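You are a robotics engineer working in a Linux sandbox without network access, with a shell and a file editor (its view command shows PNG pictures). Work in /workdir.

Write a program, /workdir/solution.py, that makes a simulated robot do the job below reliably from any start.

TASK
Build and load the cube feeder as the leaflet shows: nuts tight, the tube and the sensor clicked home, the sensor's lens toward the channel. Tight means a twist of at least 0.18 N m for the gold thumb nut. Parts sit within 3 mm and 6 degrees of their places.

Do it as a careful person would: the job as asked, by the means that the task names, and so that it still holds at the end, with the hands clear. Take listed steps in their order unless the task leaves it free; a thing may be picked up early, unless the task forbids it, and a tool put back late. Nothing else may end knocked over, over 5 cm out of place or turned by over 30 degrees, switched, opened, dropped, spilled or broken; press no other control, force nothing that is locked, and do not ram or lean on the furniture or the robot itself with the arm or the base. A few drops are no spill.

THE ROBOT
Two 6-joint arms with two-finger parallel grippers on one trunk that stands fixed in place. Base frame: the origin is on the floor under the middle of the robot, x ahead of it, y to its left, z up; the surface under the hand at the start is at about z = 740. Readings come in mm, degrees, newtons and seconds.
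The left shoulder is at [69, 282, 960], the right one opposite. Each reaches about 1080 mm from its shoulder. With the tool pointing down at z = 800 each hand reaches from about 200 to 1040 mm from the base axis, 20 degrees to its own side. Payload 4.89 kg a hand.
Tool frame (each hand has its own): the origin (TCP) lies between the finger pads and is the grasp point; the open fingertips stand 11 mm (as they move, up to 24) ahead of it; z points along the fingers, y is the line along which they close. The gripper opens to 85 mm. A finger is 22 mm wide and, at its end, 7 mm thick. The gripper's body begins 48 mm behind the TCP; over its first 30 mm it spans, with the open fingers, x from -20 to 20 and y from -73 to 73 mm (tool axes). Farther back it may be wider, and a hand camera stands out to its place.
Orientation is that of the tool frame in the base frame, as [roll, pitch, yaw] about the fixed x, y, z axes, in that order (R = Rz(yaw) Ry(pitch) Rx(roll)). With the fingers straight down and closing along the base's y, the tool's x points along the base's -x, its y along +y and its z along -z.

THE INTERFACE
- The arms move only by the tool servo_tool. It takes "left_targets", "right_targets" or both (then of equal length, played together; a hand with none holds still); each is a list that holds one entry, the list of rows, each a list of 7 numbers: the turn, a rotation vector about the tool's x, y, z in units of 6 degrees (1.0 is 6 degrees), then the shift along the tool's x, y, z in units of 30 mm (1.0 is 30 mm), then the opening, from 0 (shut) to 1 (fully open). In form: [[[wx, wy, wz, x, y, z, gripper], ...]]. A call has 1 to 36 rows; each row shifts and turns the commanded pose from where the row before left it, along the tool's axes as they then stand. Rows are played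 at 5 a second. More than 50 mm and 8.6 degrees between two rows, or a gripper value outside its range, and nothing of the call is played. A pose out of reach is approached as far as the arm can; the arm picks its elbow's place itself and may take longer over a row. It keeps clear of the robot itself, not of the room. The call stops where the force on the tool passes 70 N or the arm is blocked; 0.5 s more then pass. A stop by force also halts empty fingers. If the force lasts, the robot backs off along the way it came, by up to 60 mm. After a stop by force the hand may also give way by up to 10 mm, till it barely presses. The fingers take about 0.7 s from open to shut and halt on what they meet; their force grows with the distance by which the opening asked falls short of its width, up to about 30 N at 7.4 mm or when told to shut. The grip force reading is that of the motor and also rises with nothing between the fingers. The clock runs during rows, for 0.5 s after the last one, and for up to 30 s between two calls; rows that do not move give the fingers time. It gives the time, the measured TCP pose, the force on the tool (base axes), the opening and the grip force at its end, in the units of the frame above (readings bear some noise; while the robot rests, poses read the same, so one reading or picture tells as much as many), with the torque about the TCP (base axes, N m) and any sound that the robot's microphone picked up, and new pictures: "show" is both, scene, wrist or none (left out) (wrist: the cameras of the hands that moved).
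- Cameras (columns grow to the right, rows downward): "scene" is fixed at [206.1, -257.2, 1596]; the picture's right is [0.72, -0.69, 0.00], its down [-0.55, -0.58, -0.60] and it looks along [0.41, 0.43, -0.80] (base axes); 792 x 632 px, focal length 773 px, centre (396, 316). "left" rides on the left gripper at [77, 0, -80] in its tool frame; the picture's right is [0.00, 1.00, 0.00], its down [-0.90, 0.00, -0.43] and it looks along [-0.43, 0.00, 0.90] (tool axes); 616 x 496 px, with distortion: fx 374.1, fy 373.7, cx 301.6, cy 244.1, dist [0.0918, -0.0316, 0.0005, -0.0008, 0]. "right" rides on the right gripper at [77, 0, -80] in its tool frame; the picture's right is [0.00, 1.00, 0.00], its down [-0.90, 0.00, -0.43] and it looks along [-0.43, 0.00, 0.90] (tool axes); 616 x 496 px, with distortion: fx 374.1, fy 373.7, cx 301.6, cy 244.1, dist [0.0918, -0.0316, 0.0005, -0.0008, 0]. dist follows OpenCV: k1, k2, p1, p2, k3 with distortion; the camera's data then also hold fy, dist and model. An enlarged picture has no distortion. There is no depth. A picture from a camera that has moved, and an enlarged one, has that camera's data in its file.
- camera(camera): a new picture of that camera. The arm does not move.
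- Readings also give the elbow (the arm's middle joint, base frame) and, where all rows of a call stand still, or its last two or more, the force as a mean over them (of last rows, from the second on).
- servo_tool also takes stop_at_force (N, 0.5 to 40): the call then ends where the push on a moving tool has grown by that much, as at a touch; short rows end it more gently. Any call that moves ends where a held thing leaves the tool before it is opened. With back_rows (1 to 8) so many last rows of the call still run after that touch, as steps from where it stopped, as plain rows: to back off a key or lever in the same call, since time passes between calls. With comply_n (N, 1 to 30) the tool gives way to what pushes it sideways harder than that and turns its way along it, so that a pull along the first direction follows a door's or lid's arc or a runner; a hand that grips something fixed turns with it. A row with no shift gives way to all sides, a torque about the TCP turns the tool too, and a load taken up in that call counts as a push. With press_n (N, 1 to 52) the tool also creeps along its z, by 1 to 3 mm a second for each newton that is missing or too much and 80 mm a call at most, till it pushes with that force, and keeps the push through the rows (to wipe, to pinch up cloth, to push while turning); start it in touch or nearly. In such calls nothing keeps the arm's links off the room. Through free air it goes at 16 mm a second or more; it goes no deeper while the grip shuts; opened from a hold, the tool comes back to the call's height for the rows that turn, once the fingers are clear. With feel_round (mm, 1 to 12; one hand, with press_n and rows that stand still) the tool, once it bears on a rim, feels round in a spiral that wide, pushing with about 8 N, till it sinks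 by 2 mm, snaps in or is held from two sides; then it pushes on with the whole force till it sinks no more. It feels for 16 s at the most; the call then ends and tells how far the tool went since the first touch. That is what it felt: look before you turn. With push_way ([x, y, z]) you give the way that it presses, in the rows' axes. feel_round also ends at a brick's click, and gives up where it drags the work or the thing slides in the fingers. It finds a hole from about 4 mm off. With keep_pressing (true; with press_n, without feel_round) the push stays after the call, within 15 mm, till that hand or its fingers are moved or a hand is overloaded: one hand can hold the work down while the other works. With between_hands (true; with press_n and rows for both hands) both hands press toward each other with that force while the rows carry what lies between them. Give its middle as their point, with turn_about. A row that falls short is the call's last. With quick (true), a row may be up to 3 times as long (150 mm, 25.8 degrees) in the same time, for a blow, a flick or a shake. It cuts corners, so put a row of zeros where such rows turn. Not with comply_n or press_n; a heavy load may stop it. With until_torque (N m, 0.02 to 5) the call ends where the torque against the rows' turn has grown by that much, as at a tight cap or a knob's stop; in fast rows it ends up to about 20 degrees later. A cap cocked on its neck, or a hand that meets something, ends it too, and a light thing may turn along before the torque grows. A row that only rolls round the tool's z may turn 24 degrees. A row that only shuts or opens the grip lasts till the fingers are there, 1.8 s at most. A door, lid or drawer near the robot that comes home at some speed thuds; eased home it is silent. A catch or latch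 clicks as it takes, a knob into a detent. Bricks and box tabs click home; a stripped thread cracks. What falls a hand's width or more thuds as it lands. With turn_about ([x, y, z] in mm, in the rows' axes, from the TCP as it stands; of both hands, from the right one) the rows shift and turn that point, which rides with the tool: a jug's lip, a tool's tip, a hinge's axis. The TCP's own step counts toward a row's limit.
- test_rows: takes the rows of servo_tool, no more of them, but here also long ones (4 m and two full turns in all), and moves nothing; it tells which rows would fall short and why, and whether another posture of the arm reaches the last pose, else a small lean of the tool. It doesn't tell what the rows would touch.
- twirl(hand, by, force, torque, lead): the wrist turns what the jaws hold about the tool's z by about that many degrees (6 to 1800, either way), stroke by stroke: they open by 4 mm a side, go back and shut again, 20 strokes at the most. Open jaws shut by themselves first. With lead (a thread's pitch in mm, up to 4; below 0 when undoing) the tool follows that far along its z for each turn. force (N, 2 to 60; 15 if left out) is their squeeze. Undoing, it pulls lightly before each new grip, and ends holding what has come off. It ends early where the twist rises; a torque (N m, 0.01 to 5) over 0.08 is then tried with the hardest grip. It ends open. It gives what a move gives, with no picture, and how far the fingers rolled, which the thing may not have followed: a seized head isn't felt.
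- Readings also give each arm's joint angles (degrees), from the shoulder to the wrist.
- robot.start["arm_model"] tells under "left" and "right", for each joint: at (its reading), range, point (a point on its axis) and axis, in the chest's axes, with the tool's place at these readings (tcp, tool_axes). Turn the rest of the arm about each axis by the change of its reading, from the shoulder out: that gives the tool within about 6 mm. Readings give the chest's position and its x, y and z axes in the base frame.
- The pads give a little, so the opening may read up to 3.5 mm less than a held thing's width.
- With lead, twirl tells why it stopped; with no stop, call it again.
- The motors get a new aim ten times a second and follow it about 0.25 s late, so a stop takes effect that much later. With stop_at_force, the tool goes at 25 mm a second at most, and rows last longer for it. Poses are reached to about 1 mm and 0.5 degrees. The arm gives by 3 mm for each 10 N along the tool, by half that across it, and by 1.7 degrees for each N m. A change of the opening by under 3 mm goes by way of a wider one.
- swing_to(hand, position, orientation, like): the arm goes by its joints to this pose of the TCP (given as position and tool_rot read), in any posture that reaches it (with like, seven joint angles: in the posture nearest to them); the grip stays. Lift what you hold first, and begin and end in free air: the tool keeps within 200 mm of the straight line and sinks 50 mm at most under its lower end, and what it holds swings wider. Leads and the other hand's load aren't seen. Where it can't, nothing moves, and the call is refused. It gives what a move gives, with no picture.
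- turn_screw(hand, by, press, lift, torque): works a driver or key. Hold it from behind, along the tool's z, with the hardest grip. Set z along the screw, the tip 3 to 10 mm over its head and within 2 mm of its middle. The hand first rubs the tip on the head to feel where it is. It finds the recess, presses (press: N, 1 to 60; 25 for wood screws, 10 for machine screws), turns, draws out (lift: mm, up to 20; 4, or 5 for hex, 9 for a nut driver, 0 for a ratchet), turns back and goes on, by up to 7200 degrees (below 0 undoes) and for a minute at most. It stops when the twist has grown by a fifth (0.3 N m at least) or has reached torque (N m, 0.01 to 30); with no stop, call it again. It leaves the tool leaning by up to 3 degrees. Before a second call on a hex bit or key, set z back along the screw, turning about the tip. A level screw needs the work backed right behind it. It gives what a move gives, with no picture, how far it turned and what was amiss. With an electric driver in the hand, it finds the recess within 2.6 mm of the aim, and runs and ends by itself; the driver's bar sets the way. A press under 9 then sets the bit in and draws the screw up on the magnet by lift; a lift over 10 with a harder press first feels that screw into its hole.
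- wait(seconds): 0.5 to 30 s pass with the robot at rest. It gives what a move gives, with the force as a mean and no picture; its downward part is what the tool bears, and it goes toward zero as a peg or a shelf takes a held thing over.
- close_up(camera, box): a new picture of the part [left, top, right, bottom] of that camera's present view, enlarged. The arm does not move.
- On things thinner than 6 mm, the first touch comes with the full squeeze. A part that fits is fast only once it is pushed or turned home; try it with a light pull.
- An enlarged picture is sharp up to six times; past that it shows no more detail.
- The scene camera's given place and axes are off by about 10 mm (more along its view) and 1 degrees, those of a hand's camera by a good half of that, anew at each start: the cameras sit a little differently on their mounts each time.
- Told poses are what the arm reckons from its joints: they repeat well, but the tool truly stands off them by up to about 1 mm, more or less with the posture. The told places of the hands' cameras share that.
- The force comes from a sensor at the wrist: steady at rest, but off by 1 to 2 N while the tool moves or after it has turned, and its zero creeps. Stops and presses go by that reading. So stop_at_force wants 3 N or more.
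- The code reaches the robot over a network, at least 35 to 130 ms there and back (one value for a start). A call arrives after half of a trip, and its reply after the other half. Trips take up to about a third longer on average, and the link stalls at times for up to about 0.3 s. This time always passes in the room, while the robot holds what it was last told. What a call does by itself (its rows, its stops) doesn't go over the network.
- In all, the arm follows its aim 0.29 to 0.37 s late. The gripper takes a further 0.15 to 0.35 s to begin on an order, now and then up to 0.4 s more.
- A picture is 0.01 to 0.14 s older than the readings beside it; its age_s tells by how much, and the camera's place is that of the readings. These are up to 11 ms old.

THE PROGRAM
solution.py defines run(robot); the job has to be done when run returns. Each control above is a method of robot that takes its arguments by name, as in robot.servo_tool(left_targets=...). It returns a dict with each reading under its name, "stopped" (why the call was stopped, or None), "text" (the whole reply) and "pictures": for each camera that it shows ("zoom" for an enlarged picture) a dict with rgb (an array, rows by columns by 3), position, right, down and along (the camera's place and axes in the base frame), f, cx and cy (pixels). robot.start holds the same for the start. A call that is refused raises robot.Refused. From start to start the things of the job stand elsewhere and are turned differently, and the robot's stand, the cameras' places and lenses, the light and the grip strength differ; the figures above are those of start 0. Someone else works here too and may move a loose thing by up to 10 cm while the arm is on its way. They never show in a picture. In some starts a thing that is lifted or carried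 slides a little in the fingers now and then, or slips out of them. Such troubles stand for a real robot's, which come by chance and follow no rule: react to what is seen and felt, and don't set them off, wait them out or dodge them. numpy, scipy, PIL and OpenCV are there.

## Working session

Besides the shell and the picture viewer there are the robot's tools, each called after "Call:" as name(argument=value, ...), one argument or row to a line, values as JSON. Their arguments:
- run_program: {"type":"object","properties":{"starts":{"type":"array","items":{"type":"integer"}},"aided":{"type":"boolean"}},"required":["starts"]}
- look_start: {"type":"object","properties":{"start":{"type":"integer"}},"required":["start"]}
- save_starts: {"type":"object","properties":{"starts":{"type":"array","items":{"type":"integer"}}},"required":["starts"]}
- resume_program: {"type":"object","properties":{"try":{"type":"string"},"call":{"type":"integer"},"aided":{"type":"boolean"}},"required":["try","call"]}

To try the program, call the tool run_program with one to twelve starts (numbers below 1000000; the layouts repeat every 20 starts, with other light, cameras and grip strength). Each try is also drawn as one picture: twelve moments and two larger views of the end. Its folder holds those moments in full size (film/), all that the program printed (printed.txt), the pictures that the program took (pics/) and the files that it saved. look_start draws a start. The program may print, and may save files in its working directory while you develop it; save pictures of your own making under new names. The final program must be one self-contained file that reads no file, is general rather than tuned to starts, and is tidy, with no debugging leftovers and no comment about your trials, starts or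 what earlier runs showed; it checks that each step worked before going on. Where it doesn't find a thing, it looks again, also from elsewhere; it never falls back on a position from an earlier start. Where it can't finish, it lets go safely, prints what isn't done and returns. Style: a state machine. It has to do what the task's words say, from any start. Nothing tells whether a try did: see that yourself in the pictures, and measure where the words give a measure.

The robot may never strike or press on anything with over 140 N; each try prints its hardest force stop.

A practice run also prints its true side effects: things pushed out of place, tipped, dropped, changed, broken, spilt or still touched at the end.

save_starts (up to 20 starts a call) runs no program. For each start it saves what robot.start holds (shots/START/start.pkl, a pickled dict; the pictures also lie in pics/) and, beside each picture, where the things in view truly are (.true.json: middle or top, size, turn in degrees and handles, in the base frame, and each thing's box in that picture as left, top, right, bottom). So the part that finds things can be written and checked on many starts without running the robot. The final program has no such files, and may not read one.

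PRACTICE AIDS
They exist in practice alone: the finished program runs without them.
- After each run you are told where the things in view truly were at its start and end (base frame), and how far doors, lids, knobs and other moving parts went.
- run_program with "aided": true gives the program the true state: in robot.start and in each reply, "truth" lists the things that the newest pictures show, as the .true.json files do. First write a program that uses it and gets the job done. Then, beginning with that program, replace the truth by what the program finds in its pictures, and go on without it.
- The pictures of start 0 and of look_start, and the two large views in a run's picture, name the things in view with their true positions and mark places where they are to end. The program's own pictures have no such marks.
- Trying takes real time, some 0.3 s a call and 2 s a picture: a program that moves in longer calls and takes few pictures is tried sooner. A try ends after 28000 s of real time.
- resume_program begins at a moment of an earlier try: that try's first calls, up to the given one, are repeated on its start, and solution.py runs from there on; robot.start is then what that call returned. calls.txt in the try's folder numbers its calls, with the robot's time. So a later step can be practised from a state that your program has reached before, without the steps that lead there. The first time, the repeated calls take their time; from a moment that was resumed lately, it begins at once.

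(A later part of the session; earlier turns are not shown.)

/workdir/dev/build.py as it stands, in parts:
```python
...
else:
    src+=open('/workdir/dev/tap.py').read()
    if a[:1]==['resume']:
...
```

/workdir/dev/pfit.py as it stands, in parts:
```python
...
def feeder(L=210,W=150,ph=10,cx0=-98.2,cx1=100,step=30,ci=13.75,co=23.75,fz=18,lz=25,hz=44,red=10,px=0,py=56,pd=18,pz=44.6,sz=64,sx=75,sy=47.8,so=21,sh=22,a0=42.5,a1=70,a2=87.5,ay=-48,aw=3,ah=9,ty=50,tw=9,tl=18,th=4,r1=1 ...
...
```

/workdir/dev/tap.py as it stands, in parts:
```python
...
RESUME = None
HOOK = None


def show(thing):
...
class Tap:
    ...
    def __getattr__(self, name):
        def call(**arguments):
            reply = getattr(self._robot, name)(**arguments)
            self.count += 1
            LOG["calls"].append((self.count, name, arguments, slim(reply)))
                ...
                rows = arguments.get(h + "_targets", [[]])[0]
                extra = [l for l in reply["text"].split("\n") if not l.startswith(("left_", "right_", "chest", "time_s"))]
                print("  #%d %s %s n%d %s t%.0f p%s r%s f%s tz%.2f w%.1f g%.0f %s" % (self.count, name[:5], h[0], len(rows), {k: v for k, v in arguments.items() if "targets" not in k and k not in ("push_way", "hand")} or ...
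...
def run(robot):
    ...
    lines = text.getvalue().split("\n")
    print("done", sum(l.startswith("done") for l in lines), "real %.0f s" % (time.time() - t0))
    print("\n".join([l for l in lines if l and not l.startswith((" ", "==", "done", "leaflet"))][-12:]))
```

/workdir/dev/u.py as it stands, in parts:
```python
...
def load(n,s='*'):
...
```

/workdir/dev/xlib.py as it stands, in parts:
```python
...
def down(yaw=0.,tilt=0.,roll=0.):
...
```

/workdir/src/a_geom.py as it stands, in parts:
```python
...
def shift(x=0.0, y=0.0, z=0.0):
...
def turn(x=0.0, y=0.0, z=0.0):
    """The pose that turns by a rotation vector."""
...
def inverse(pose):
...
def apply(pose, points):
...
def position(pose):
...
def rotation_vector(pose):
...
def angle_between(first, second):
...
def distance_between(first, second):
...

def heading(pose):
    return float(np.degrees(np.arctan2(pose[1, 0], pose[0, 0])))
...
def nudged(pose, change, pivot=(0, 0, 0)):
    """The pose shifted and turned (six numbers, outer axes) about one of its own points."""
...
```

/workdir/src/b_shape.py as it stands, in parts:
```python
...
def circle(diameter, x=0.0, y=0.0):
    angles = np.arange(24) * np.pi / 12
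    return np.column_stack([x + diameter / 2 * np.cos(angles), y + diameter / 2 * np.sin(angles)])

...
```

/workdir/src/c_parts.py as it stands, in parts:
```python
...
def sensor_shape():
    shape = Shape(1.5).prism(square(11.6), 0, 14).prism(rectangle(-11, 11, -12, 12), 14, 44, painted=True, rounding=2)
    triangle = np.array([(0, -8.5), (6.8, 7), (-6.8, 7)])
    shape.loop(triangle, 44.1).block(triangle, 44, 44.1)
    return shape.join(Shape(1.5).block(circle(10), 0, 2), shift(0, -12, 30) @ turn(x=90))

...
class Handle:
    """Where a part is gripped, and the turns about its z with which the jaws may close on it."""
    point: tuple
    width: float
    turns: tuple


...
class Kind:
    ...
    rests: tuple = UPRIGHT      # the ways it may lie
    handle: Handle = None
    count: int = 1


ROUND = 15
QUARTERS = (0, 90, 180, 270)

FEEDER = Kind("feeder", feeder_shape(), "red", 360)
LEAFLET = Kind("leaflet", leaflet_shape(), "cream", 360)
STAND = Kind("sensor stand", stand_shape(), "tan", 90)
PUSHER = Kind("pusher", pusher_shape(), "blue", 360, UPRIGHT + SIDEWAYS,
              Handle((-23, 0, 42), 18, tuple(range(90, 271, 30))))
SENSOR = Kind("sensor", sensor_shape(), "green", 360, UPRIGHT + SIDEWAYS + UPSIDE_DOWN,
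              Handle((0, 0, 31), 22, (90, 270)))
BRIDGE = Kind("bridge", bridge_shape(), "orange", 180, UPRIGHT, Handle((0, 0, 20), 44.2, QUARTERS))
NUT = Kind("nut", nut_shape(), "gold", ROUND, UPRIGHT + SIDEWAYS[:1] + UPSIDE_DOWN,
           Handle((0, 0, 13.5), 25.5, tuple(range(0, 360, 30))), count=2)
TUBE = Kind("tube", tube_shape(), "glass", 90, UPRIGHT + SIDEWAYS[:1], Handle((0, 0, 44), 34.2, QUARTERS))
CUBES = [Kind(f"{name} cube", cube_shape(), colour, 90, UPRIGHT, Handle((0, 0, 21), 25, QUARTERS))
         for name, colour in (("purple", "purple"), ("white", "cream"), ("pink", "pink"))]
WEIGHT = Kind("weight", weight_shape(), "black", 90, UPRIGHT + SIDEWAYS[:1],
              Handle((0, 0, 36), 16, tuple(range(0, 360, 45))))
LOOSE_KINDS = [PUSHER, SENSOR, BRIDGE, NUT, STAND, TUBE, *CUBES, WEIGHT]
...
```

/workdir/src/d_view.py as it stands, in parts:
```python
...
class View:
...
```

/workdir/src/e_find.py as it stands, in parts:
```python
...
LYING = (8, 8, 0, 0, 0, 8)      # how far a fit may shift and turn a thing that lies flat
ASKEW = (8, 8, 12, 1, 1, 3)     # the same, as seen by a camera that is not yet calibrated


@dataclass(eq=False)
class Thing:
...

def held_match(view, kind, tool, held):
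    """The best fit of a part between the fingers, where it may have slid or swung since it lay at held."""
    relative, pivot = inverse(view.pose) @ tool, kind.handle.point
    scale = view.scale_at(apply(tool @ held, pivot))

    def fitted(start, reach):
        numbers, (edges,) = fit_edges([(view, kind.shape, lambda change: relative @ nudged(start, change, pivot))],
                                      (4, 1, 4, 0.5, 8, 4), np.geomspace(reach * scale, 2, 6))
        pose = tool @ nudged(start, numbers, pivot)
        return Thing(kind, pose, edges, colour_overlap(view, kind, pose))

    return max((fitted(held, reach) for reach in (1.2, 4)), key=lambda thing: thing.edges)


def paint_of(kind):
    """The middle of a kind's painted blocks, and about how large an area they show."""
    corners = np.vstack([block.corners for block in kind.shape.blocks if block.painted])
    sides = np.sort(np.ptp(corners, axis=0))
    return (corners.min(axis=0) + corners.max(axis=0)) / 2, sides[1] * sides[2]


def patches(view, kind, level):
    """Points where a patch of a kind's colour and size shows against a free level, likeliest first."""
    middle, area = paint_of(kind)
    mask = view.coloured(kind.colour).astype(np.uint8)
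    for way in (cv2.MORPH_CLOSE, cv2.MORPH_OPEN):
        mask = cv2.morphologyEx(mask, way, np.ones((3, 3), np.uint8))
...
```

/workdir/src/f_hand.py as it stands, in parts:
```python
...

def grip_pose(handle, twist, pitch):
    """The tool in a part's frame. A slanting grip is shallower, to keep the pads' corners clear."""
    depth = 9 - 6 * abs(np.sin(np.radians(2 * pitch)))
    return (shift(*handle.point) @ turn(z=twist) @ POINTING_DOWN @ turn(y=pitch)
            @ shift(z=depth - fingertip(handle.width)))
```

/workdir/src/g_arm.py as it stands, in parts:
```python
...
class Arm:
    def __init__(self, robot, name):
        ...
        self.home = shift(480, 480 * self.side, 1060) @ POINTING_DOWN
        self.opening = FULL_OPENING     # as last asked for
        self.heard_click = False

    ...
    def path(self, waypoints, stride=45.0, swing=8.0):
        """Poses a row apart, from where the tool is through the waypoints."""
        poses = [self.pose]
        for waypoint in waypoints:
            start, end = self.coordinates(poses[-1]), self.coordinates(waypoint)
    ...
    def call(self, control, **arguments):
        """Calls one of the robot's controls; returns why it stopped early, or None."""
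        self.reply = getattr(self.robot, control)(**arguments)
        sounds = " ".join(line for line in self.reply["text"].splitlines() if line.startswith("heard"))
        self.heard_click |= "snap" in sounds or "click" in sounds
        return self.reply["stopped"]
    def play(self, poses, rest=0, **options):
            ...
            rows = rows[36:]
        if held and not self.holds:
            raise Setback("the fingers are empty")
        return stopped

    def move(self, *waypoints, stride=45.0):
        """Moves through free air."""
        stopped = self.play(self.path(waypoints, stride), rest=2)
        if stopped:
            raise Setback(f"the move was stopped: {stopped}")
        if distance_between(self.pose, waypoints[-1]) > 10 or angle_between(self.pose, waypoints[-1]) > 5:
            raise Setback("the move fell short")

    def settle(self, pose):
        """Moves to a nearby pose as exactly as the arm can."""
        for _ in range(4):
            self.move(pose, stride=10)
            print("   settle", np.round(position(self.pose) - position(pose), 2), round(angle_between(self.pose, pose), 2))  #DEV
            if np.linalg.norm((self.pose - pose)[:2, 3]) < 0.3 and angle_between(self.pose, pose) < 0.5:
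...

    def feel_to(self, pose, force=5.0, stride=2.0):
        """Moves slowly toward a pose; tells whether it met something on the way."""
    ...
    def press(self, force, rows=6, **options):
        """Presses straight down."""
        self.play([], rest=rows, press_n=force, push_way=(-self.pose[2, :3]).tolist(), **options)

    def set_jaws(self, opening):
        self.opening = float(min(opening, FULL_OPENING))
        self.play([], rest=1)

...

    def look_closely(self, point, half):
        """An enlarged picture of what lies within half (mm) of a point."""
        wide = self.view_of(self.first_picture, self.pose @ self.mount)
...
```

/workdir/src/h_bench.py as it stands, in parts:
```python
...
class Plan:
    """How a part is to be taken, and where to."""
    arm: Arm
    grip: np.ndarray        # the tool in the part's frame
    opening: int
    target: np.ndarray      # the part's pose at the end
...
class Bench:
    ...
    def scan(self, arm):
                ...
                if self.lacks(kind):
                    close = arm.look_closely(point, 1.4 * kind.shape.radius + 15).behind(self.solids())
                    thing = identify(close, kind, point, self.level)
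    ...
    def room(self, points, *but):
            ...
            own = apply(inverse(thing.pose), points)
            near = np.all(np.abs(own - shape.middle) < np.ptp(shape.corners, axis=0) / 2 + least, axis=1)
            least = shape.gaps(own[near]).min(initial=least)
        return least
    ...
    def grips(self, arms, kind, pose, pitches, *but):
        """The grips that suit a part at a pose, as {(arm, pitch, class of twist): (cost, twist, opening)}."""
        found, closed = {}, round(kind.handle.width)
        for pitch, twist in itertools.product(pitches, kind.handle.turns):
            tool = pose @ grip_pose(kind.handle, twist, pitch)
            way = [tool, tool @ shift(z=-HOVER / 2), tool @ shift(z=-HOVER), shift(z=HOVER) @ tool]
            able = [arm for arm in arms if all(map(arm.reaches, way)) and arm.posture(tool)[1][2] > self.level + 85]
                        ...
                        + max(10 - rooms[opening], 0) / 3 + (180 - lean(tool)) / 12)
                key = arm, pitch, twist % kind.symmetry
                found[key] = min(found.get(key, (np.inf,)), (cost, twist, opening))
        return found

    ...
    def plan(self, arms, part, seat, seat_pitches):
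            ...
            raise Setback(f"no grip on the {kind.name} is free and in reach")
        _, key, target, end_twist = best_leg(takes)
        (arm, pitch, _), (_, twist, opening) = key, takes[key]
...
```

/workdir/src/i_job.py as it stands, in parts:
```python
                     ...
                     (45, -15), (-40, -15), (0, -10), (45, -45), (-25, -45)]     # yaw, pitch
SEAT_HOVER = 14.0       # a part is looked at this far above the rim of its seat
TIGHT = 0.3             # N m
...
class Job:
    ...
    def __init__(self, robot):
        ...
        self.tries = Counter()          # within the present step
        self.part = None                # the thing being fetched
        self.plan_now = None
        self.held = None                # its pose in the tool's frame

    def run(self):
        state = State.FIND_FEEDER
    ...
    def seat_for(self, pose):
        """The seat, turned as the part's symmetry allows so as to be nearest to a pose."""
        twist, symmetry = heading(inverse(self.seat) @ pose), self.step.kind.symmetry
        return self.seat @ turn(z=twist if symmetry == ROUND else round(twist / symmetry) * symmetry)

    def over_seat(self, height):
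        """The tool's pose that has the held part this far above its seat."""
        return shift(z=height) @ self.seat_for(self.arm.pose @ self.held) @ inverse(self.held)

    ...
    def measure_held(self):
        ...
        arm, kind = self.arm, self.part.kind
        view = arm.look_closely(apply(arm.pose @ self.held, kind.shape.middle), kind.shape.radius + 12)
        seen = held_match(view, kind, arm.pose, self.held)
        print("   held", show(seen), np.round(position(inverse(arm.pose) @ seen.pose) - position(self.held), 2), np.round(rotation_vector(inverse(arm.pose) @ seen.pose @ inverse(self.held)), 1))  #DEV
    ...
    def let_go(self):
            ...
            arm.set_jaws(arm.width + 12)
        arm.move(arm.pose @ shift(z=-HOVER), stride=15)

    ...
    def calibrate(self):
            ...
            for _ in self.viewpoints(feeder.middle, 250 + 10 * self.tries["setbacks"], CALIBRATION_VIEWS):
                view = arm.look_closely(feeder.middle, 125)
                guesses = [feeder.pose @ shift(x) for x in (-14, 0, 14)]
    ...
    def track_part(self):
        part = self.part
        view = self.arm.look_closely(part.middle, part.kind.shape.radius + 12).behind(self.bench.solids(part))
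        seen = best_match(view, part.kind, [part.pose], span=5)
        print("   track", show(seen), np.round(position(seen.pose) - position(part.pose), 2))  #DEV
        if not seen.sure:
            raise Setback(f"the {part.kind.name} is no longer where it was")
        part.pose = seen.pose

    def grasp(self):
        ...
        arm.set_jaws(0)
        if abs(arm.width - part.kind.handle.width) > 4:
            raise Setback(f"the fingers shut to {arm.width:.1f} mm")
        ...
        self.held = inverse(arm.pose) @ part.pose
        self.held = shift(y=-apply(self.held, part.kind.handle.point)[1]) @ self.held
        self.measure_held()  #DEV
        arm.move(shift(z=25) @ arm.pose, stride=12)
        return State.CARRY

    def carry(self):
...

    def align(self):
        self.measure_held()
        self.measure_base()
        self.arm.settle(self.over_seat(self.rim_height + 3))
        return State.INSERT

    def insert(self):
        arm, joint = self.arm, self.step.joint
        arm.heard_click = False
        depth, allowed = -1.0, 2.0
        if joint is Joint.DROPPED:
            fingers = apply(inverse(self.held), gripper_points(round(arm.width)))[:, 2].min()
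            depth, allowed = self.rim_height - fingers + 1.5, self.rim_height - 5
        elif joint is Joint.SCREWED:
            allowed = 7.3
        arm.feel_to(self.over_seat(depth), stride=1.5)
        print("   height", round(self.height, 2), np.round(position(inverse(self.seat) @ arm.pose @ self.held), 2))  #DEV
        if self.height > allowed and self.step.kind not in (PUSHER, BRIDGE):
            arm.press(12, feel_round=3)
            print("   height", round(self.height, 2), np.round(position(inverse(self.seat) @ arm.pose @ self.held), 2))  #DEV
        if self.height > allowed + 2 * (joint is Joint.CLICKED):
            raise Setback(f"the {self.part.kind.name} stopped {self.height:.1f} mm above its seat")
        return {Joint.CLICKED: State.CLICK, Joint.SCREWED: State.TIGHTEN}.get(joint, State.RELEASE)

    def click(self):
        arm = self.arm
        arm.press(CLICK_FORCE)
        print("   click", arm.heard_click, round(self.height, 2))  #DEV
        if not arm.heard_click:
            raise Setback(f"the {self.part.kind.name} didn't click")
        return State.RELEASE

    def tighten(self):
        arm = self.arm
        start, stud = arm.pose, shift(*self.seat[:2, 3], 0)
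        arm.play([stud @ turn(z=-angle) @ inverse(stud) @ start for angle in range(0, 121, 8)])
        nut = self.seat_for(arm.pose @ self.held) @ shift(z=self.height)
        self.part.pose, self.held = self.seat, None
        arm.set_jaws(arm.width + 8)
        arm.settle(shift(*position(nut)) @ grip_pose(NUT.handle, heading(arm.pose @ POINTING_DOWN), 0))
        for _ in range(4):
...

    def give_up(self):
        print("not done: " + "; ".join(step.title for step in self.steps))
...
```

```bash
cd /workdir && cp -r src src_v1 && python - <<'E'
import re
def sub(f,a,b,n=1):
    s=open('src/'+f).read(); assert a in s,(f,a); open('src/'+f,'w').write(s.replace(a,b) if n==0 else s.replace(a,b,n))
sub('b_shape.py',"""    angles = np.arange(24) * np.pi / 12
""","""    angles = np.linspace(0, 2 * np.pi, 23, endpoint=False)      # a prime number, out of step with any knurl
""")
sub('c_parts.py',"""prism(rectangle(-11, 11, -12, 12), 14, 44, painted=True, rounding=2)
    triangle = np.array([(0, -8.5), (6.8, 7), (-6.8, 7)])""","""prism(rectangle(-11, 11, -12, 12), 14, 44, painted=True, rounding=2.3)
    triangle = np.array([(0, -8.3), (6.85, 7.3), (-6.85, 7.3)])""")
sub('c_parts.py',"block(circle(10), 0, 2), shift(0, -12, 30)","block(circle(11), 0, 2.2), shift(0, -12, 23.5)")
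sub('c_parts.py','''    """Where a part is gripped, and the turns about its z with which the jaws may close on it."""
    point: tuple
    width: float
    turns: tuple
''','''    """A place where a part can be gripped, its width there, and the jaws' turn about the part's z."""
    point: tuple
    width: float
    twist: int


def handles(point, width, twists):
    return tuple(Handle(point, width, twist) for twist in twists)
''')
sub('c_parts.py',"    handle: Handle = None\n","    handles: tuple = ()\n")
sub('c_parts.py',"Handle((-23, 0, 42), 18, tuple(range(90, 271, 30))))","handles((-23, 0, 42), 18, range(90, 271, 30)))")
sub('c_parts.py',"Handle((0, 0, 31), 22, (90, 270)))","handles((0, 0, 31), 22, (90, 270)) + handles((0, 0, 39), 24, (0, 180)))")
sub('c_parts.py',"Handle((0, 0, 20), 44.2","handles((0, 0, 20), 44.2")
sub('c_parts.py',"Handle((0, 0, 13.5), 25.5, tuple(range(0, 360, 30)))","handles((0, 0, 13.5), 25.5, range(0, 360, 30))")
sub('c_parts.py',"Handle((0, 0, 44)","handles((0, 0, 44)")
sub('c_parts.py',"Handle((0, 0, 21)","handles((0, 0, 21)")
sub('c_parts.py',"Handle((0, 0, 36), 16, tuple(range(0, 360, 45)))","handles((0, 0, 36), 16, range(0, 360, 45))")

# held_match
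s=open('src/e_find.py').read()
i=s.index('def held_match'); j=s.index('def paint_of')
s=s[:i]+'''def held_match(view, kind, tool, held):
    """The best fit of a part between the fingers, where it may have slid or swung since it lay at held."""
    relative, pivot = inverse(view.pose) @ tool, apply(inverse(held), (0, 0, 15))
    middle = apply(tool @ held, kind.shape.middle)
    scale = view.scale_at(middle)
    small = view.cropped(view.project(middle), view.size[0], 2 / scale)

    def slid_along_pads(start):
        slide, merit = small.best_slide(kind.shape, relative @ start, 24)
        x, _, z = np.append(slide / 2, 0) @ relative[:3, :3]
        return merit, shift(x, 0, z) @ start

    def fitted(start, reach):
        numbers, (edges,) = fit_edges([(view, kind.shape, lambda change: relative @ nudged(start, change, pivot))],
                                      GRIPPED, np.geomspace(reach * scale, 2, 6))
        pose = tool @ nudged(start, numbers, pivot)
        return Thing(kind, pose, edges, colour_overlap(view, kind, pose))

    guesses = [nudged(held, np.array([0, 0, drop, 0, swing, 0]), pivot) for drop in (0, 7) for swing in range(-30, 31, 6)]
    ranked = sorted(map(slid_along_pads, guesses), key=lambda entry: -entry[0])
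    unmoved = fitted(held, 1.5)
    moved = max((fitted(start, 2.5) for _, start in ranked[:3]), key=lambda thing: thing.merit)
    return moved if moved.merit > unmoved.merit + 0.05 else unmoved


'''+s[j:]
s=s.replace("ASKEW = (8, 8, 12, 1, 1, 3)     # the same, as seen by a camera that is not yet calibrated\n","ASKEW = (8, 8, 12, 1, 1, 3)     # the same, as seen by a camera that is not yet calibrated\nGRIPPED = (4, 1, 4, 0.5, 8, 4)  # the same between the fingers, in the tool's axes\nPROPPED = (3, 3, 3, 4, 4, 4)    # the same for a thing that rests on others\n")
open('src/e_find.py','w').write(s)

# arm
sub('g_arm.py',"""        self.opening = FULL_OPENING     # as last asked for
""","""        self.aim = self.pose            # where the rows have left the tool, which strays a little from there
        self.opening = FULL_OPENING     # as last asked for
""")
sub('g_arm.py',"        poses = [self.pose]\n","        poses = [self.aim]\n")
sub('g_arm.py',"""        self.reply = getattr(self.robot, control)(**arguments)
""","""        self.reply = getattr(self.robot, control)(**arguments)
        self.aim = self.pose
""")
s=open('src/g_arm.py').read()
i=s.index('        if held and not self.holds:'); j=s.index('    def feel_to')
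s=s[:i]+'''        if held and not self.holds:
            raise Setback("the fingers are empty")
        if not stopped and near(self.pose, poses[-1], 2, 1):
            stray, doubt = inverse(poses[-1]) @ self.pose, min(0.3 + distance_between(poses[0], poses[-1]) / 250, 1)
            self.aim = poses[-1] @ shift(*doubt * position(stray)) @ turn(*0.3 * rotation_vector(stray))
        return stopped

    def move(self, *waypoints, stride=45.0):
        """Moves through free air."""
        for route in (waypoints, waypoints[-1:]):
            if stopped := self.play(self.path(route, stride), rest=2):
                raise Setback(f"the move was stopped: {stopped}")
            if near(self.pose, waypoints[-1], 5, 3):
                return
        raise Setback("the move fell short")

'''+s[j:]
s=s.replace("self.play([], rest=rows, press_n","self.play([self.aim], rest=rows, press_n").replace("self.play([], rest=1)","self.play([self.aim], rest=1)")
s=s.replace('''    def look_closely(self, point, half):
        """An enlarged picture of what lies within half (mm) of a point."""''','''    def look_closely(self, point, radius):
        """An enlarged picture of a thing of this radius at a point, and of what lies about it."""
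        half = max(1.2 * radius, 55)''')
open('src/g_arm.py','w').write(s)
sub('a_geom.py','''def heading(pose):''','''def near(first, second, distance, angle):
    return distance_between(first, second) < distance and angle_between(first, second) < angle


def heading(pose):''')

# bench
sub('h_bench.py',"arm.look_closely(point, 1.4 * kind.shape.radius + 15)","arm.look_closely(point, kind.shape.radius + 20)")
sub('h_bench.py',"""    arm: Arm
    grip""","""    arm: Arm
    handle: Handle
    grip""")
sub('h_bench.py',"""            near = np.all(np.abs(own - shape.middle) < np.ptp(shape.corners, axis=0) / 2 + least, axis=1)
            least = shape.gaps(own[near])""","""            nearby = np.all(np.abs(own - shape.middle) < np.ptp(shape.corners, axis=0) / 2 + least, axis=1)
            least = shape.gaps(own[nearby])""")
sub('h_bench.py','''as {(arm, pitch, class of twist): (cost, twist, opening)}."""
        found, closed = {}, round(kind.handle.width)
        for pitch, twist in itertools.product(pitches, kind.handle.turns):
            tool = pose @ grip_pose(kind.handle, twist, pitch)
''','''as {(arm, pitch, class of twist): (cost, handle, opening)}."""
        found = {}
        for pitch, handle in itertools.product(pitches, kind.handles):
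            tool, closed = pose @ grip_pose(handle, pitch), round(handle.width)
''')
sub('h_bench.py',"""                key = arm, pitch, twist % kind.symmetry
                found[key] = min(found.get(key, (np.inf,)), (cost, twist, opening))
""","""                key = arm, pitch, handle.twist % kind.symmetry
                if key not in found or cost < found[key][0]:
                    found[key] = cost, handle, opening
""")
s=open('src/h_bench.py').read()
i=s.index('        _, key, target, end_twist')
s=s[:i]+'''        _, key, target, end_handle = best_leg(takes)
        (arm, pitch, _), (_, handle, opening) = key, takes[key]
        print("   plan", arm.name, "pitch", pitch, "twist", handle.twist, end_handle.twist, "opening", opening, "cost %.2f" % best_leg(takes)[0], target is seat)  #DEV
        return Plan(arm, handle, grip_pose(handle, pitch), opening,
                    target @ turn(z=end_handle.twist - handle.twist), target is seat)
'''
open('src/h_bench.py','w').write(s)
sub('f_hand.py',"def grip_pose(handle, twist, pitch):","def grip_pose(handle, pitch):")
sub('f_hand.py',"turn(z=twist)","turn(z=handle.twist)")

# job
sub('i_job.py',"arm.look_closely(feeder.middle, 125)","arm.look_closely(feeder.middle, 105)")
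sub('i_job.py',"""        view = arm.look_closely(apply(arm.pose @ self.held, kind.shape.middle), kind.shape.radius + 12)
        seen = held_match(view, kind""","""        view = arm.look_closely(apply(arm.pose @ self.held, kind.shape.middle), kind.shape.radius)
        seen = held_match(view.behind(self.bench.solids()), kind""")
sub('i_job.py',"part.kind.shape.radius + 12).behind","part.kind.shape.radius).behind")
sub('i_job.py',"""        if not seen.sure:
            raise Setback(f"the {part.kind.name} is no longer where it was")
        part.pose = seen.pose
""","""        if not seen.sure:
            raise Setback(f"the {part.kind.name} is no longer where it was")
        part.pose = part.kind.turned_like(seen.pose, part.pose)
""")
sub('i_job.py','''        """The seat, turned as the part's symmetry allows so as to be nearest to a pose."""
        twist, symmetry = heading(inverse(self.seat) @ pose), self.step.kind.symmetry
        return self.seat @ turn(z=twist if symmetry == ROUND else round(twist / symmetry) * symmetry)
''','''        return self.step.kind.turned_like(self.seat, pose)
''')
sub('c_parts.py','''    count: int = 1

''','''    count: int = 1

    def turned_like(self, pose, other):
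        """A pose of this kind, turned as its symmetry allows so as to be nearest to another."""
        twist = heading(inverse(pose) @ other)
        return pose @ turn(z=round(twist / self.symmetry) * self.symmetry)

''')
sub('c_parts.py',"ROUND = 15","ROUND = 1")
sub('i_job.py',"part.kind.handle.width","plan.handle.width")
sub('i_job.py',"part.kind.handle.point","plan.handle.point")
sub('i_job.py',"""        self.measure_held()  #DEV
        arm.move(shift(z=25) @ arm.pose, stride=12)
        return State.CARRY
""","""        if self.height < self.rim_height and near(arm.pose, self.over_seat(self.height), 3, 6):
            return State.INSERT
        if arm.feel_to(shift(z=25) @ arm.aim, force=12, stride=5):
            raise Setback(f"the {part.kind.name} didn't come up freely")
        return State.CARRY
""")
s=open('src/i_job.py').read()
i=s.index('    def align(self):'); j=s.index('    def give_up')
s=s[:i]+'''    def align(self):
        self.measure_held()
        self.measure_base()
        self.arm.move(self.over_seat(self.rim_height + 3), stride=10)
        return State.INSERT

    def insert(self):
        arm, step = self.arm, self.step
        arm.heard_click = False
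        depth, allowed = -1.0, {Joint.CLICKED: 4.0, Joint.SCREWED: 7.3}.get(step.joint, 2.0)
        if step.joint is Joint.DROPPED:
            fingers = apply(inverse(self.held), gripper_points(round(arm.width)))[:, 2].min()
            depth, allowed = self.rim_height - fingers + 1.5, self.rim_height - 5
        arm.feel_to(self.over_seat(depth), stride=1.5)
        print("   height", round(self.height, 2), np.round(position(inverse(self.seat) @ arm.pose @ self.held), 2))  #DEV
        if self.height > allowed:
            self.measure_held()
        if self.height > allowed and step.kind not in (PUSHER, BRIDGE):
            arm.press(12, feel_round=3)
            self.measure_held()
            print("   height", round(self.height, 2), np.round(position(inverse(self.seat) @ arm.pose @ self.held), 2))  #DEV
        if self.height > allowed:
            self.tries["misses"] += 1
            raise Setback(f"the {step.kind.name} stopped {self.height:.1f} mm above its seat")
        return {Joint.CLICKED: State.CLICK, Joint.SCREWED: State.TIGHTEN}.get(step.joint, State.RELEASE)

    def click(self):
        """Presses the part home; if it isn't heard to click, a light pull tells whether it is fast."""
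        arm = self.arm
        arm.press(CLICK_FORCE)
        print("   click", arm.heard_click, round(self.height, 2))  #DEV
        self.fastened = arm.heard_click or arm.feel_to(shift(z=16) @ arm.aim, force=4, stride=1)
        if not self.fastened:
            raise Setback(f"the {self.part.kind.name} didn't click")
        return State.RELEASE

    def tighten(self):
        """Turns the nut backward a little, to seat it squarely on the thread, and then runs it down."""
        arm = self.arm
        start, stud = arm.aim, shift(*self.seat[:2, 3], 0)
        arm.play([stud @ turn(z=-angle) @ inverse(stud) @ start for angle in range(0, 121, 8)])
        nut = shift(*position(self.seat)) @ shift(z=self.height) @ turn(z=heading(arm.pose @ POINTING_DOWN))
        self.part.pose, self.held = nut, None
        arm.set_jaws(arm.width + 8)
        arm.move(nut @ grip_pose(NUT.handles[0], 0))
        for _ in range(8):
            stopped = arm.call("twirl", hand=arm.name, by=1800, lead=1, torque=TIGHT) or ""
            self.fastened = "torque" in stopped and abs(arm.reply["fingers rolled"]) < 15
            if self.fastened:
                return State.RELEASE
            if stopped and "twist" not in stopped:
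                break
        raise Setback("the nut didn't come tight")

    def release(self):
        self.let_go()
        return State.VERIFY

    def sight_at_seat(self):
        """The part as it shows in or just above its seat; None if it doesn't, from several sides."""
        kind, rim = self.step.kind, apply(self.seat, (0, 0, self.rim_height))
        yaw = heading(self.arm.pose @ POINTING_DOWN)
        pitch = STRAIGHT_DOWN if self.step.joint is Joint.DROPPED else -10
        angles = [(yaw + change, slant) for slant in (pitch, 5) for change in (0, 60, -60, 120, -120)]
        for _ in itertools.islice(self.viewpoints(rim, 190, angles), 3):
            self.measure_base()
            seat = self.seat_for(self.part.pose)
            view = self.arm.look_closely(apply(seat, kind.shape.middle), kind.shape.radius)
            view = view.behind([thing.solid for thing in self.bench.things() if thing.kind is not TUBE])
            matches = [best_match(view, kind, [seat @ shift(z=height)], span=3, spread=PROPPED)
                       for height in np.arange(0, self.rim_height + 4, 7)]
            seen = max(matches, key=lambda thing: thing.merit + 0.1 * (thing is matches[0]))
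            print("   verify", show(seen), np.round(position(inverse(seat) @ seen.pose), 2), np.round(rotation_vector(inverse(seat) @ seen.pose), 1), [round(float(m.merit), 2) for m in matches])  #DEV
            if seen.sure:
                return seen
        return None

    def verify(self):
        step, seen = self.step, self.sight_at_seat()
        if seen is None:
            print(f"VERIFY: the {step.kind.name} is not at its seat")
            return State.SEARCH
        seat = self.seat_for(seen.pose)
        in_place = near(seen.pose, seat, 12 if step.joint is Joint.DROPPED else 3, 6)
        if not in_place or (step.joint in (Joint.CLICKED, Joint.SCREWED) and not self.fastened):
            print(f"VERIFY: the {step.kind.name} is not home")
            self.bench.loose.append(seen)
            return State.SEARCH
        self.bench.fitted.append(Thing(step.kind, seat))
        print(f"done: {self.steps.pop(0).title}")
        return State.NEXT_STEP

    def recover(self):
        arm, part = self.arm, self.part
        if self.held is not None and arm.holds:
            arm.move(shift(z=12) @ arm.aim, stride=6)
            return State.CARRY
        self.bench.forget(part)
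        self.let_go()
        by_seat = part is not None and np.linalg.norm((part.pose - self.seat)[:2, 3]) < 25
        return State.VERIFY if by_seat else State.SEARCH

'''+s[j:]
s=s.replace("""        self.held = None                # its pose in the tool's frame
""","""        self.held = None                # its pose in the tool's frame
        self.fastened = False           # whether it has clicked or come tight
""")
s=s.replace("""        self.part = None
        return State.SEARCH if""","""        self.part, self.fastened = None, False
        return State.SEARCH if""")
s=s.replace('''        """The tool's pose that has the held part this far above its seat."""
        return shift(z=height) @''','''        """The tool's pose that has the held part this far above its seat; after a miss, a little aside."""
        misses = self.tries["misses"]
        aside = apply(turn(z=137 * misses), (min(0.3 * misses, 0.9), 0, height))
        return shift(*aside) @''')
s=s.replace("arm.move(arm.pose @ shift(z=-HOVER), stride=15)","arm.move(arm.aim @ shift(z=-HOVER), stride=15)")
s=s.replace("SEAT_HOVER = 14.0 ","STRAIGHT_DOWN = 15.4    # the pitch at which a viewpoint lies right above its point\nSEAT_HOVER = 14.0 ")
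open('src/i_job.py','w').write(s)

s=open('dev/tap.py').read()
s=s.replace("            reply = getattr(self._robot, name)(**arguments)\n","            t0 = time.time()\n            reply = getattr(self._robot, name)(**arguments)\n            SPENT[name] += time.time() - t0\n")
s=s.replace("HOOK = None\n","HOOK = None\nSPENT = Counter()\n")
s=s.replace('''"real %.0f s" % (time.time() - t0))''','''"real %.0f s" % (time.time() - t0), {k: round(v) for k, v in SPENT.items()})''')
s=s.replace('''("left_", "right_", "chest", "time_s")''','''("left_", "right_", "chest", "time_s", "left joints", "right joints")''')
open('dev/tap.py','w').write(s)
import pickle
L=pickle.load(open('runs/010_start0/log.pkl','rb'))
c=[c for c in L['calls'] if c[1]=='twirl'][-1]; print({k:v for k,v in c[3].items() if not k.startswith(('left','right','truth','text'))})
E
python dev/build.py
```

```text
{'stopped': 'the twist at the wrist rose to the torque asked for', 'time_s': 662.3, 'chest position': [-0.0, -0.0, 960.1], 'chest axes': [[1.0, 0.0, 0.0], [0.0, 1.0, 0.0], [0.0, 0.0, 1.0]], 'fingers rolled': 0.0, 'strokes': 2, 'pictures': {}}
1704 lines
```

Call:
run_program(
  starts=[0,1,2,3],
)

```text
start 0: the program ran to its end; ended at 1136 s after 280 calls; force stops 0; side effects: none; picture: runs/011_start0/film.png
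truly, at the start (base frame, mm): blue pusher middle [532.0, 277.0, 765.0], turned -168.0 degrees; orange bridge middle [774.0, 337.0, 751.0], turned 29.0 degrees; purple cube middle [716.0, -4.0, 752.0], turned -70.0 degrees; white cube middle [839.0, 123.0, 752.0], turned 33.0 degrees; pink cube middle [673.0, -59.0, 752.0], turned 73.0 degrees; steel weight middle [470.0, 130.0, 762.0], turned 9.0 degrees; gold thumb nut middle [807.0, 219.0, 747.0], turned -107.0 degrees; gold thumb nut middle [500.0, 17.0, 747.0], turned 39.0 degrees; magazine tube middle [638.0, -249.0, 771.0], turned 133.0 degrees; green sensor middle [679.0, 438.0, 762.0], turned -127.0 degrees; sensor stand middle [665.0, 505.0, 748.0], turned -90.0 degrees
truly, at the end (base frame, mm): blue pusher middle [694.0, 212.0, 783.0], turned -91.0 degrees; orange bridge middle [695.0, 160.0, 796.0], turned 90.0 degrees; purple cube middle [695.0, 162.0, 770.0], turned -91.0 degrees; white cube middle [839.0, 123.0, 752.0], turned 33.0 degrees; pink cube middle [673.0, -59.0, 752.0], turned 73.0 degrees; steel weight middle [470.0, 130.0, 762.0], turned 9.0 degrees; gold thumb nut middle [751.0, 160.0, 800.0], turned -140.0 degrees; gold thumb nut middle [639.0, 160.0, 800.0], turned -1.0 degrees; magazine tube middle [695.0, 160.0, 824.0], turned 90.0 degrees; green sensor middle [743.0, 85.0, 772.0], turned -89.0 degrees; sensor stand middle [665.0, 505.0, 748.0], turned -90.0 degrees; scrap tray middle [715.0, 700.0, 751.0], turned -93.0 degrees
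done 6 real 1092 s {'servo_tool': 293, 'camera': 43, 'close_up': 59, 'twirl': 625}
INSERT: the fingers are empty
VERIFY: the pusher is not home
VERIFY: the purple cube is not at its seat
SEARCH: the purple cube doesn't show anywhere
not done: purple cube in the tube; white cube in the tube; pink cube in the tube; weight on the cubes

start 1: the program ran to its end; ended at 770 s after 231 calls; force stops 0; side effects: none; picture: runs/011_start1/film.png
truly, at the start (base frame, mm): blue pusher middle [531.0, 445.0, 765.0], turned -162.0 degrees; orange bridge middle [818.0, 446.0, 751.0], turned -1.0 degrees; purple cube middle [840.0, -289.0, 752.0], turned 151.0 degrees; white cube middle [709.0, -154.0, 752.0], turned -33.0 degrees; pink cube middle [645.0, -251.0, 752.0], turned 28.0 degrees; steel weight middle [739.0, -224.0, 762.0], turned 125.0 degrees; gold thumb nut middle [694.0, -55.0, 747.0], turned 118.0 degrees; gold thumb nut middle [540.0, -64.0, 747.0], turned -121.0 degrees; magazine tube middle [854.0, -141.0, 771.0], turned -139.0 degrees; green sensor middle [601.0, 54.0, 762.0], turned -16.0 degrees; sensor stand middle [715.0, 455.0, 748.0], turned -90.0 degrees
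truly, at the end (base frame, mm): blue pusher middle [745.0, 161.0, 783.0], turned -90.0 degrees; orange bridge middle [745.0, 110.0, 796.0], turned -90.0 degrees; purple cube middle [840.0, -289.0, 752.0], turned 151.0 degrees; white cube middle [709.0, -154.0, 752.0], turned -33.0 degrees; pink cube middle [645.0, -251.0, 752.0], turned 28.0 degrees; steel weight middle [739.0, -224.0, 762.0], turned 125.0 degrees; gold thumb nut middle [801.0, 110.0, 800.0], turned 150.0 degrees; magazine tube middle [745.0, 110.0, 824.0], turned 180.0 degrees; green sensor middle [793.0, 35.0, 772.0], turned -90.0 degrees; sensor stand middle [715.0, 455.0, 748.0], turned -90.0 degrees
done 5 real 771 s {'servo_tool': 278, 'camera': 39, 'close_up': 56, 'twirl': 335}
VERIFY: the tube is not at its seat
SEARCH: the tube doesn't show anywhere
not done: tube clicked into the bridge; purple cube in the tube; white cube in the tube; pink cube in the tube; weight on the cubes

start 2: the program ran to its end; ended at 831 s after 268 calls; force stops 0; side effects: none; picture: runs/011_start2/film.png
truly, at the start (base frame, mm): blue pusher middle [898.0, -26.0, 765.0], turned -93.0 degrees; orange bridge middle [699.0, 200.0, 751.0], turned -97.0 degrees; purple cube middle [662.0, -23.0, 752.0], turned 2.0 degrees; white cube middle [925.0, 121.0, 752.0], turned -154.0 degrees; pink cube middle [525.0, -196.0, 752.0], turned -120.0 degrees; steel weight middle [836.0, -158.0, 762.0], turned 53.0 degrees; gold thumb nut middle [911.0, -280.0, 747.0], turned 49.0 degrees; gold thumb nut middle [704.0, -283.0, 747.0], turned 81.0 degrees; magazine tube middle [770.0, -353.0, 771.0], turned 87.0 degrees; green sensor middle [971.0, 315.0, 762.0], turned 28.0 degrees; sensor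 stand middle [765.0, 355.0, 748.0], turned -90.0 degrees
truly, at the end (base frame, mm): blue pusher middle [796.0, 62.0, 783.0], turned -91.0 degrees; orange bridge middle [795.0, 10.0, 796.0], turned -90.0 degrees; purple cube middle [796.0, 11.0, 770.0], turned 0.0 degrees; white cube middle [925.0, 121.0, 752.0], turned -154.0 degrees; pink cube middle [525.0, -196.0, 752.0], turned -120.0 degrees; steel weight middle [836.0, -158.0, 762.0], turned 53.0 degrees; gold thumb nut middle [851.0, 10.0, 800.0], turned 50.0 degrees; gold thumb nut middle [739.0, 10.0, 800.0], turned 79.0 degrees; magazine tube middle [795.0, 10.0, 824.0], turned 90.0 degrees; green sensor middle [843.0, -65.0, 772.0], turned -89.0 degrees; black thumb nut middle [675.0, 695.0, 747.0], turned 90.0 degrees; sensor stand middle [765.0, 355.0, 748.0], turned -90.0 degrees
done 6 real 868 s {'servo_tool': 333, 'camera': 41, 'close_up': 56, 'twirl': 342}
VERIFY: the purple cube is not at its seat
SEARCH: the purple cube doesn't show anywhere
not done: purple cube in the tube; white cube in the tube; pink cube in the tube; weight on the cubes

start 3: the program ran to its end; ended at 772 s after 254 calls; force stops 0; side effects: none; picture: runs/011_start3/film.png
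truly, at the start (base frame, mm): blue pusher middle [807.0, 298.0, 765.0], turned 46.0 degrees; orange bridge middle [680.0, 338.0, 751.0], turned -56.0 degrees; purple cube middle [820.0, -14.0, 752.0], turned 63.0 degrees; white cube middle [818.0, 201.0, 752.0], turned 153.0 degrees; pink cube middle [947.0, -284.0, 752.0], turned -56.0 degrees; steel weight middle [839.0, 52.0, 762.0], turned 147.0 degrees; gold thumb nut middle [695.0, -202.0, 747.0], turned -52.0 degrees; gold thumb nut middle [889.0, -175.0, 747.0], turned 57.0 degrees; magazine tube middle [536.0, 68.0, 771.0], turned 173.0 degrees; green sensor middle [518.0, 133.0, 762.0], turned -141.0 degrees; sensor stand middle [665.0, 455.0, 748.0], turned -90.0 degrees; feeder leaflet middle [974.0, 110.0, 873.0], turned -90.0 degrees
truly, at the end (base frame, mm): blue pusher middle [695.0, 161.0, 783.0], turned -90.0 degrees; orange bridge middle [694.0, 110.0, 796.0], turned -90.0 degrees; purple cube middle [694.0, 110.0, 770.0], turned 91.0 degrees; white cube middle [818.0, 201.0, 752.0], turned 153.0 degrees; pink cube middle [947.0, -284.0, 752.0], turned -56.0 degrees; steel weight middle [839.0, 52.0, 762.0], turned 147.0 degrees; gold thumb nut middle [639.0, 110.0, 800.0], turned -67.0 degrees; gold thumb nut middle [751.0, 110.0, 800.0], turned 22.0 degrees; magazine tube middle [694.0, 110.0, 824.0], turned 180.0 degrees; green sensor middle [743.0, 35.0, 772.0], turned -90.0 degrees; sensor stand middle [665.0, 455.0, 748.0], turned -90.0 degrees; scrap tray middle [715.0, 650.0, 751.0], turned -93.0 degrees
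done 6 real 829 s {'servo_tool': 288, 'camera': 43, 'close_up': 58, 'twirl': 365}
VERIFY: the purple cube is not at its seat
SEARCH: the purple cube doesn't show anywhere
not done: purple cube in the tube; white cube in the tube; pink cube in the tube; weight on the cubes
```

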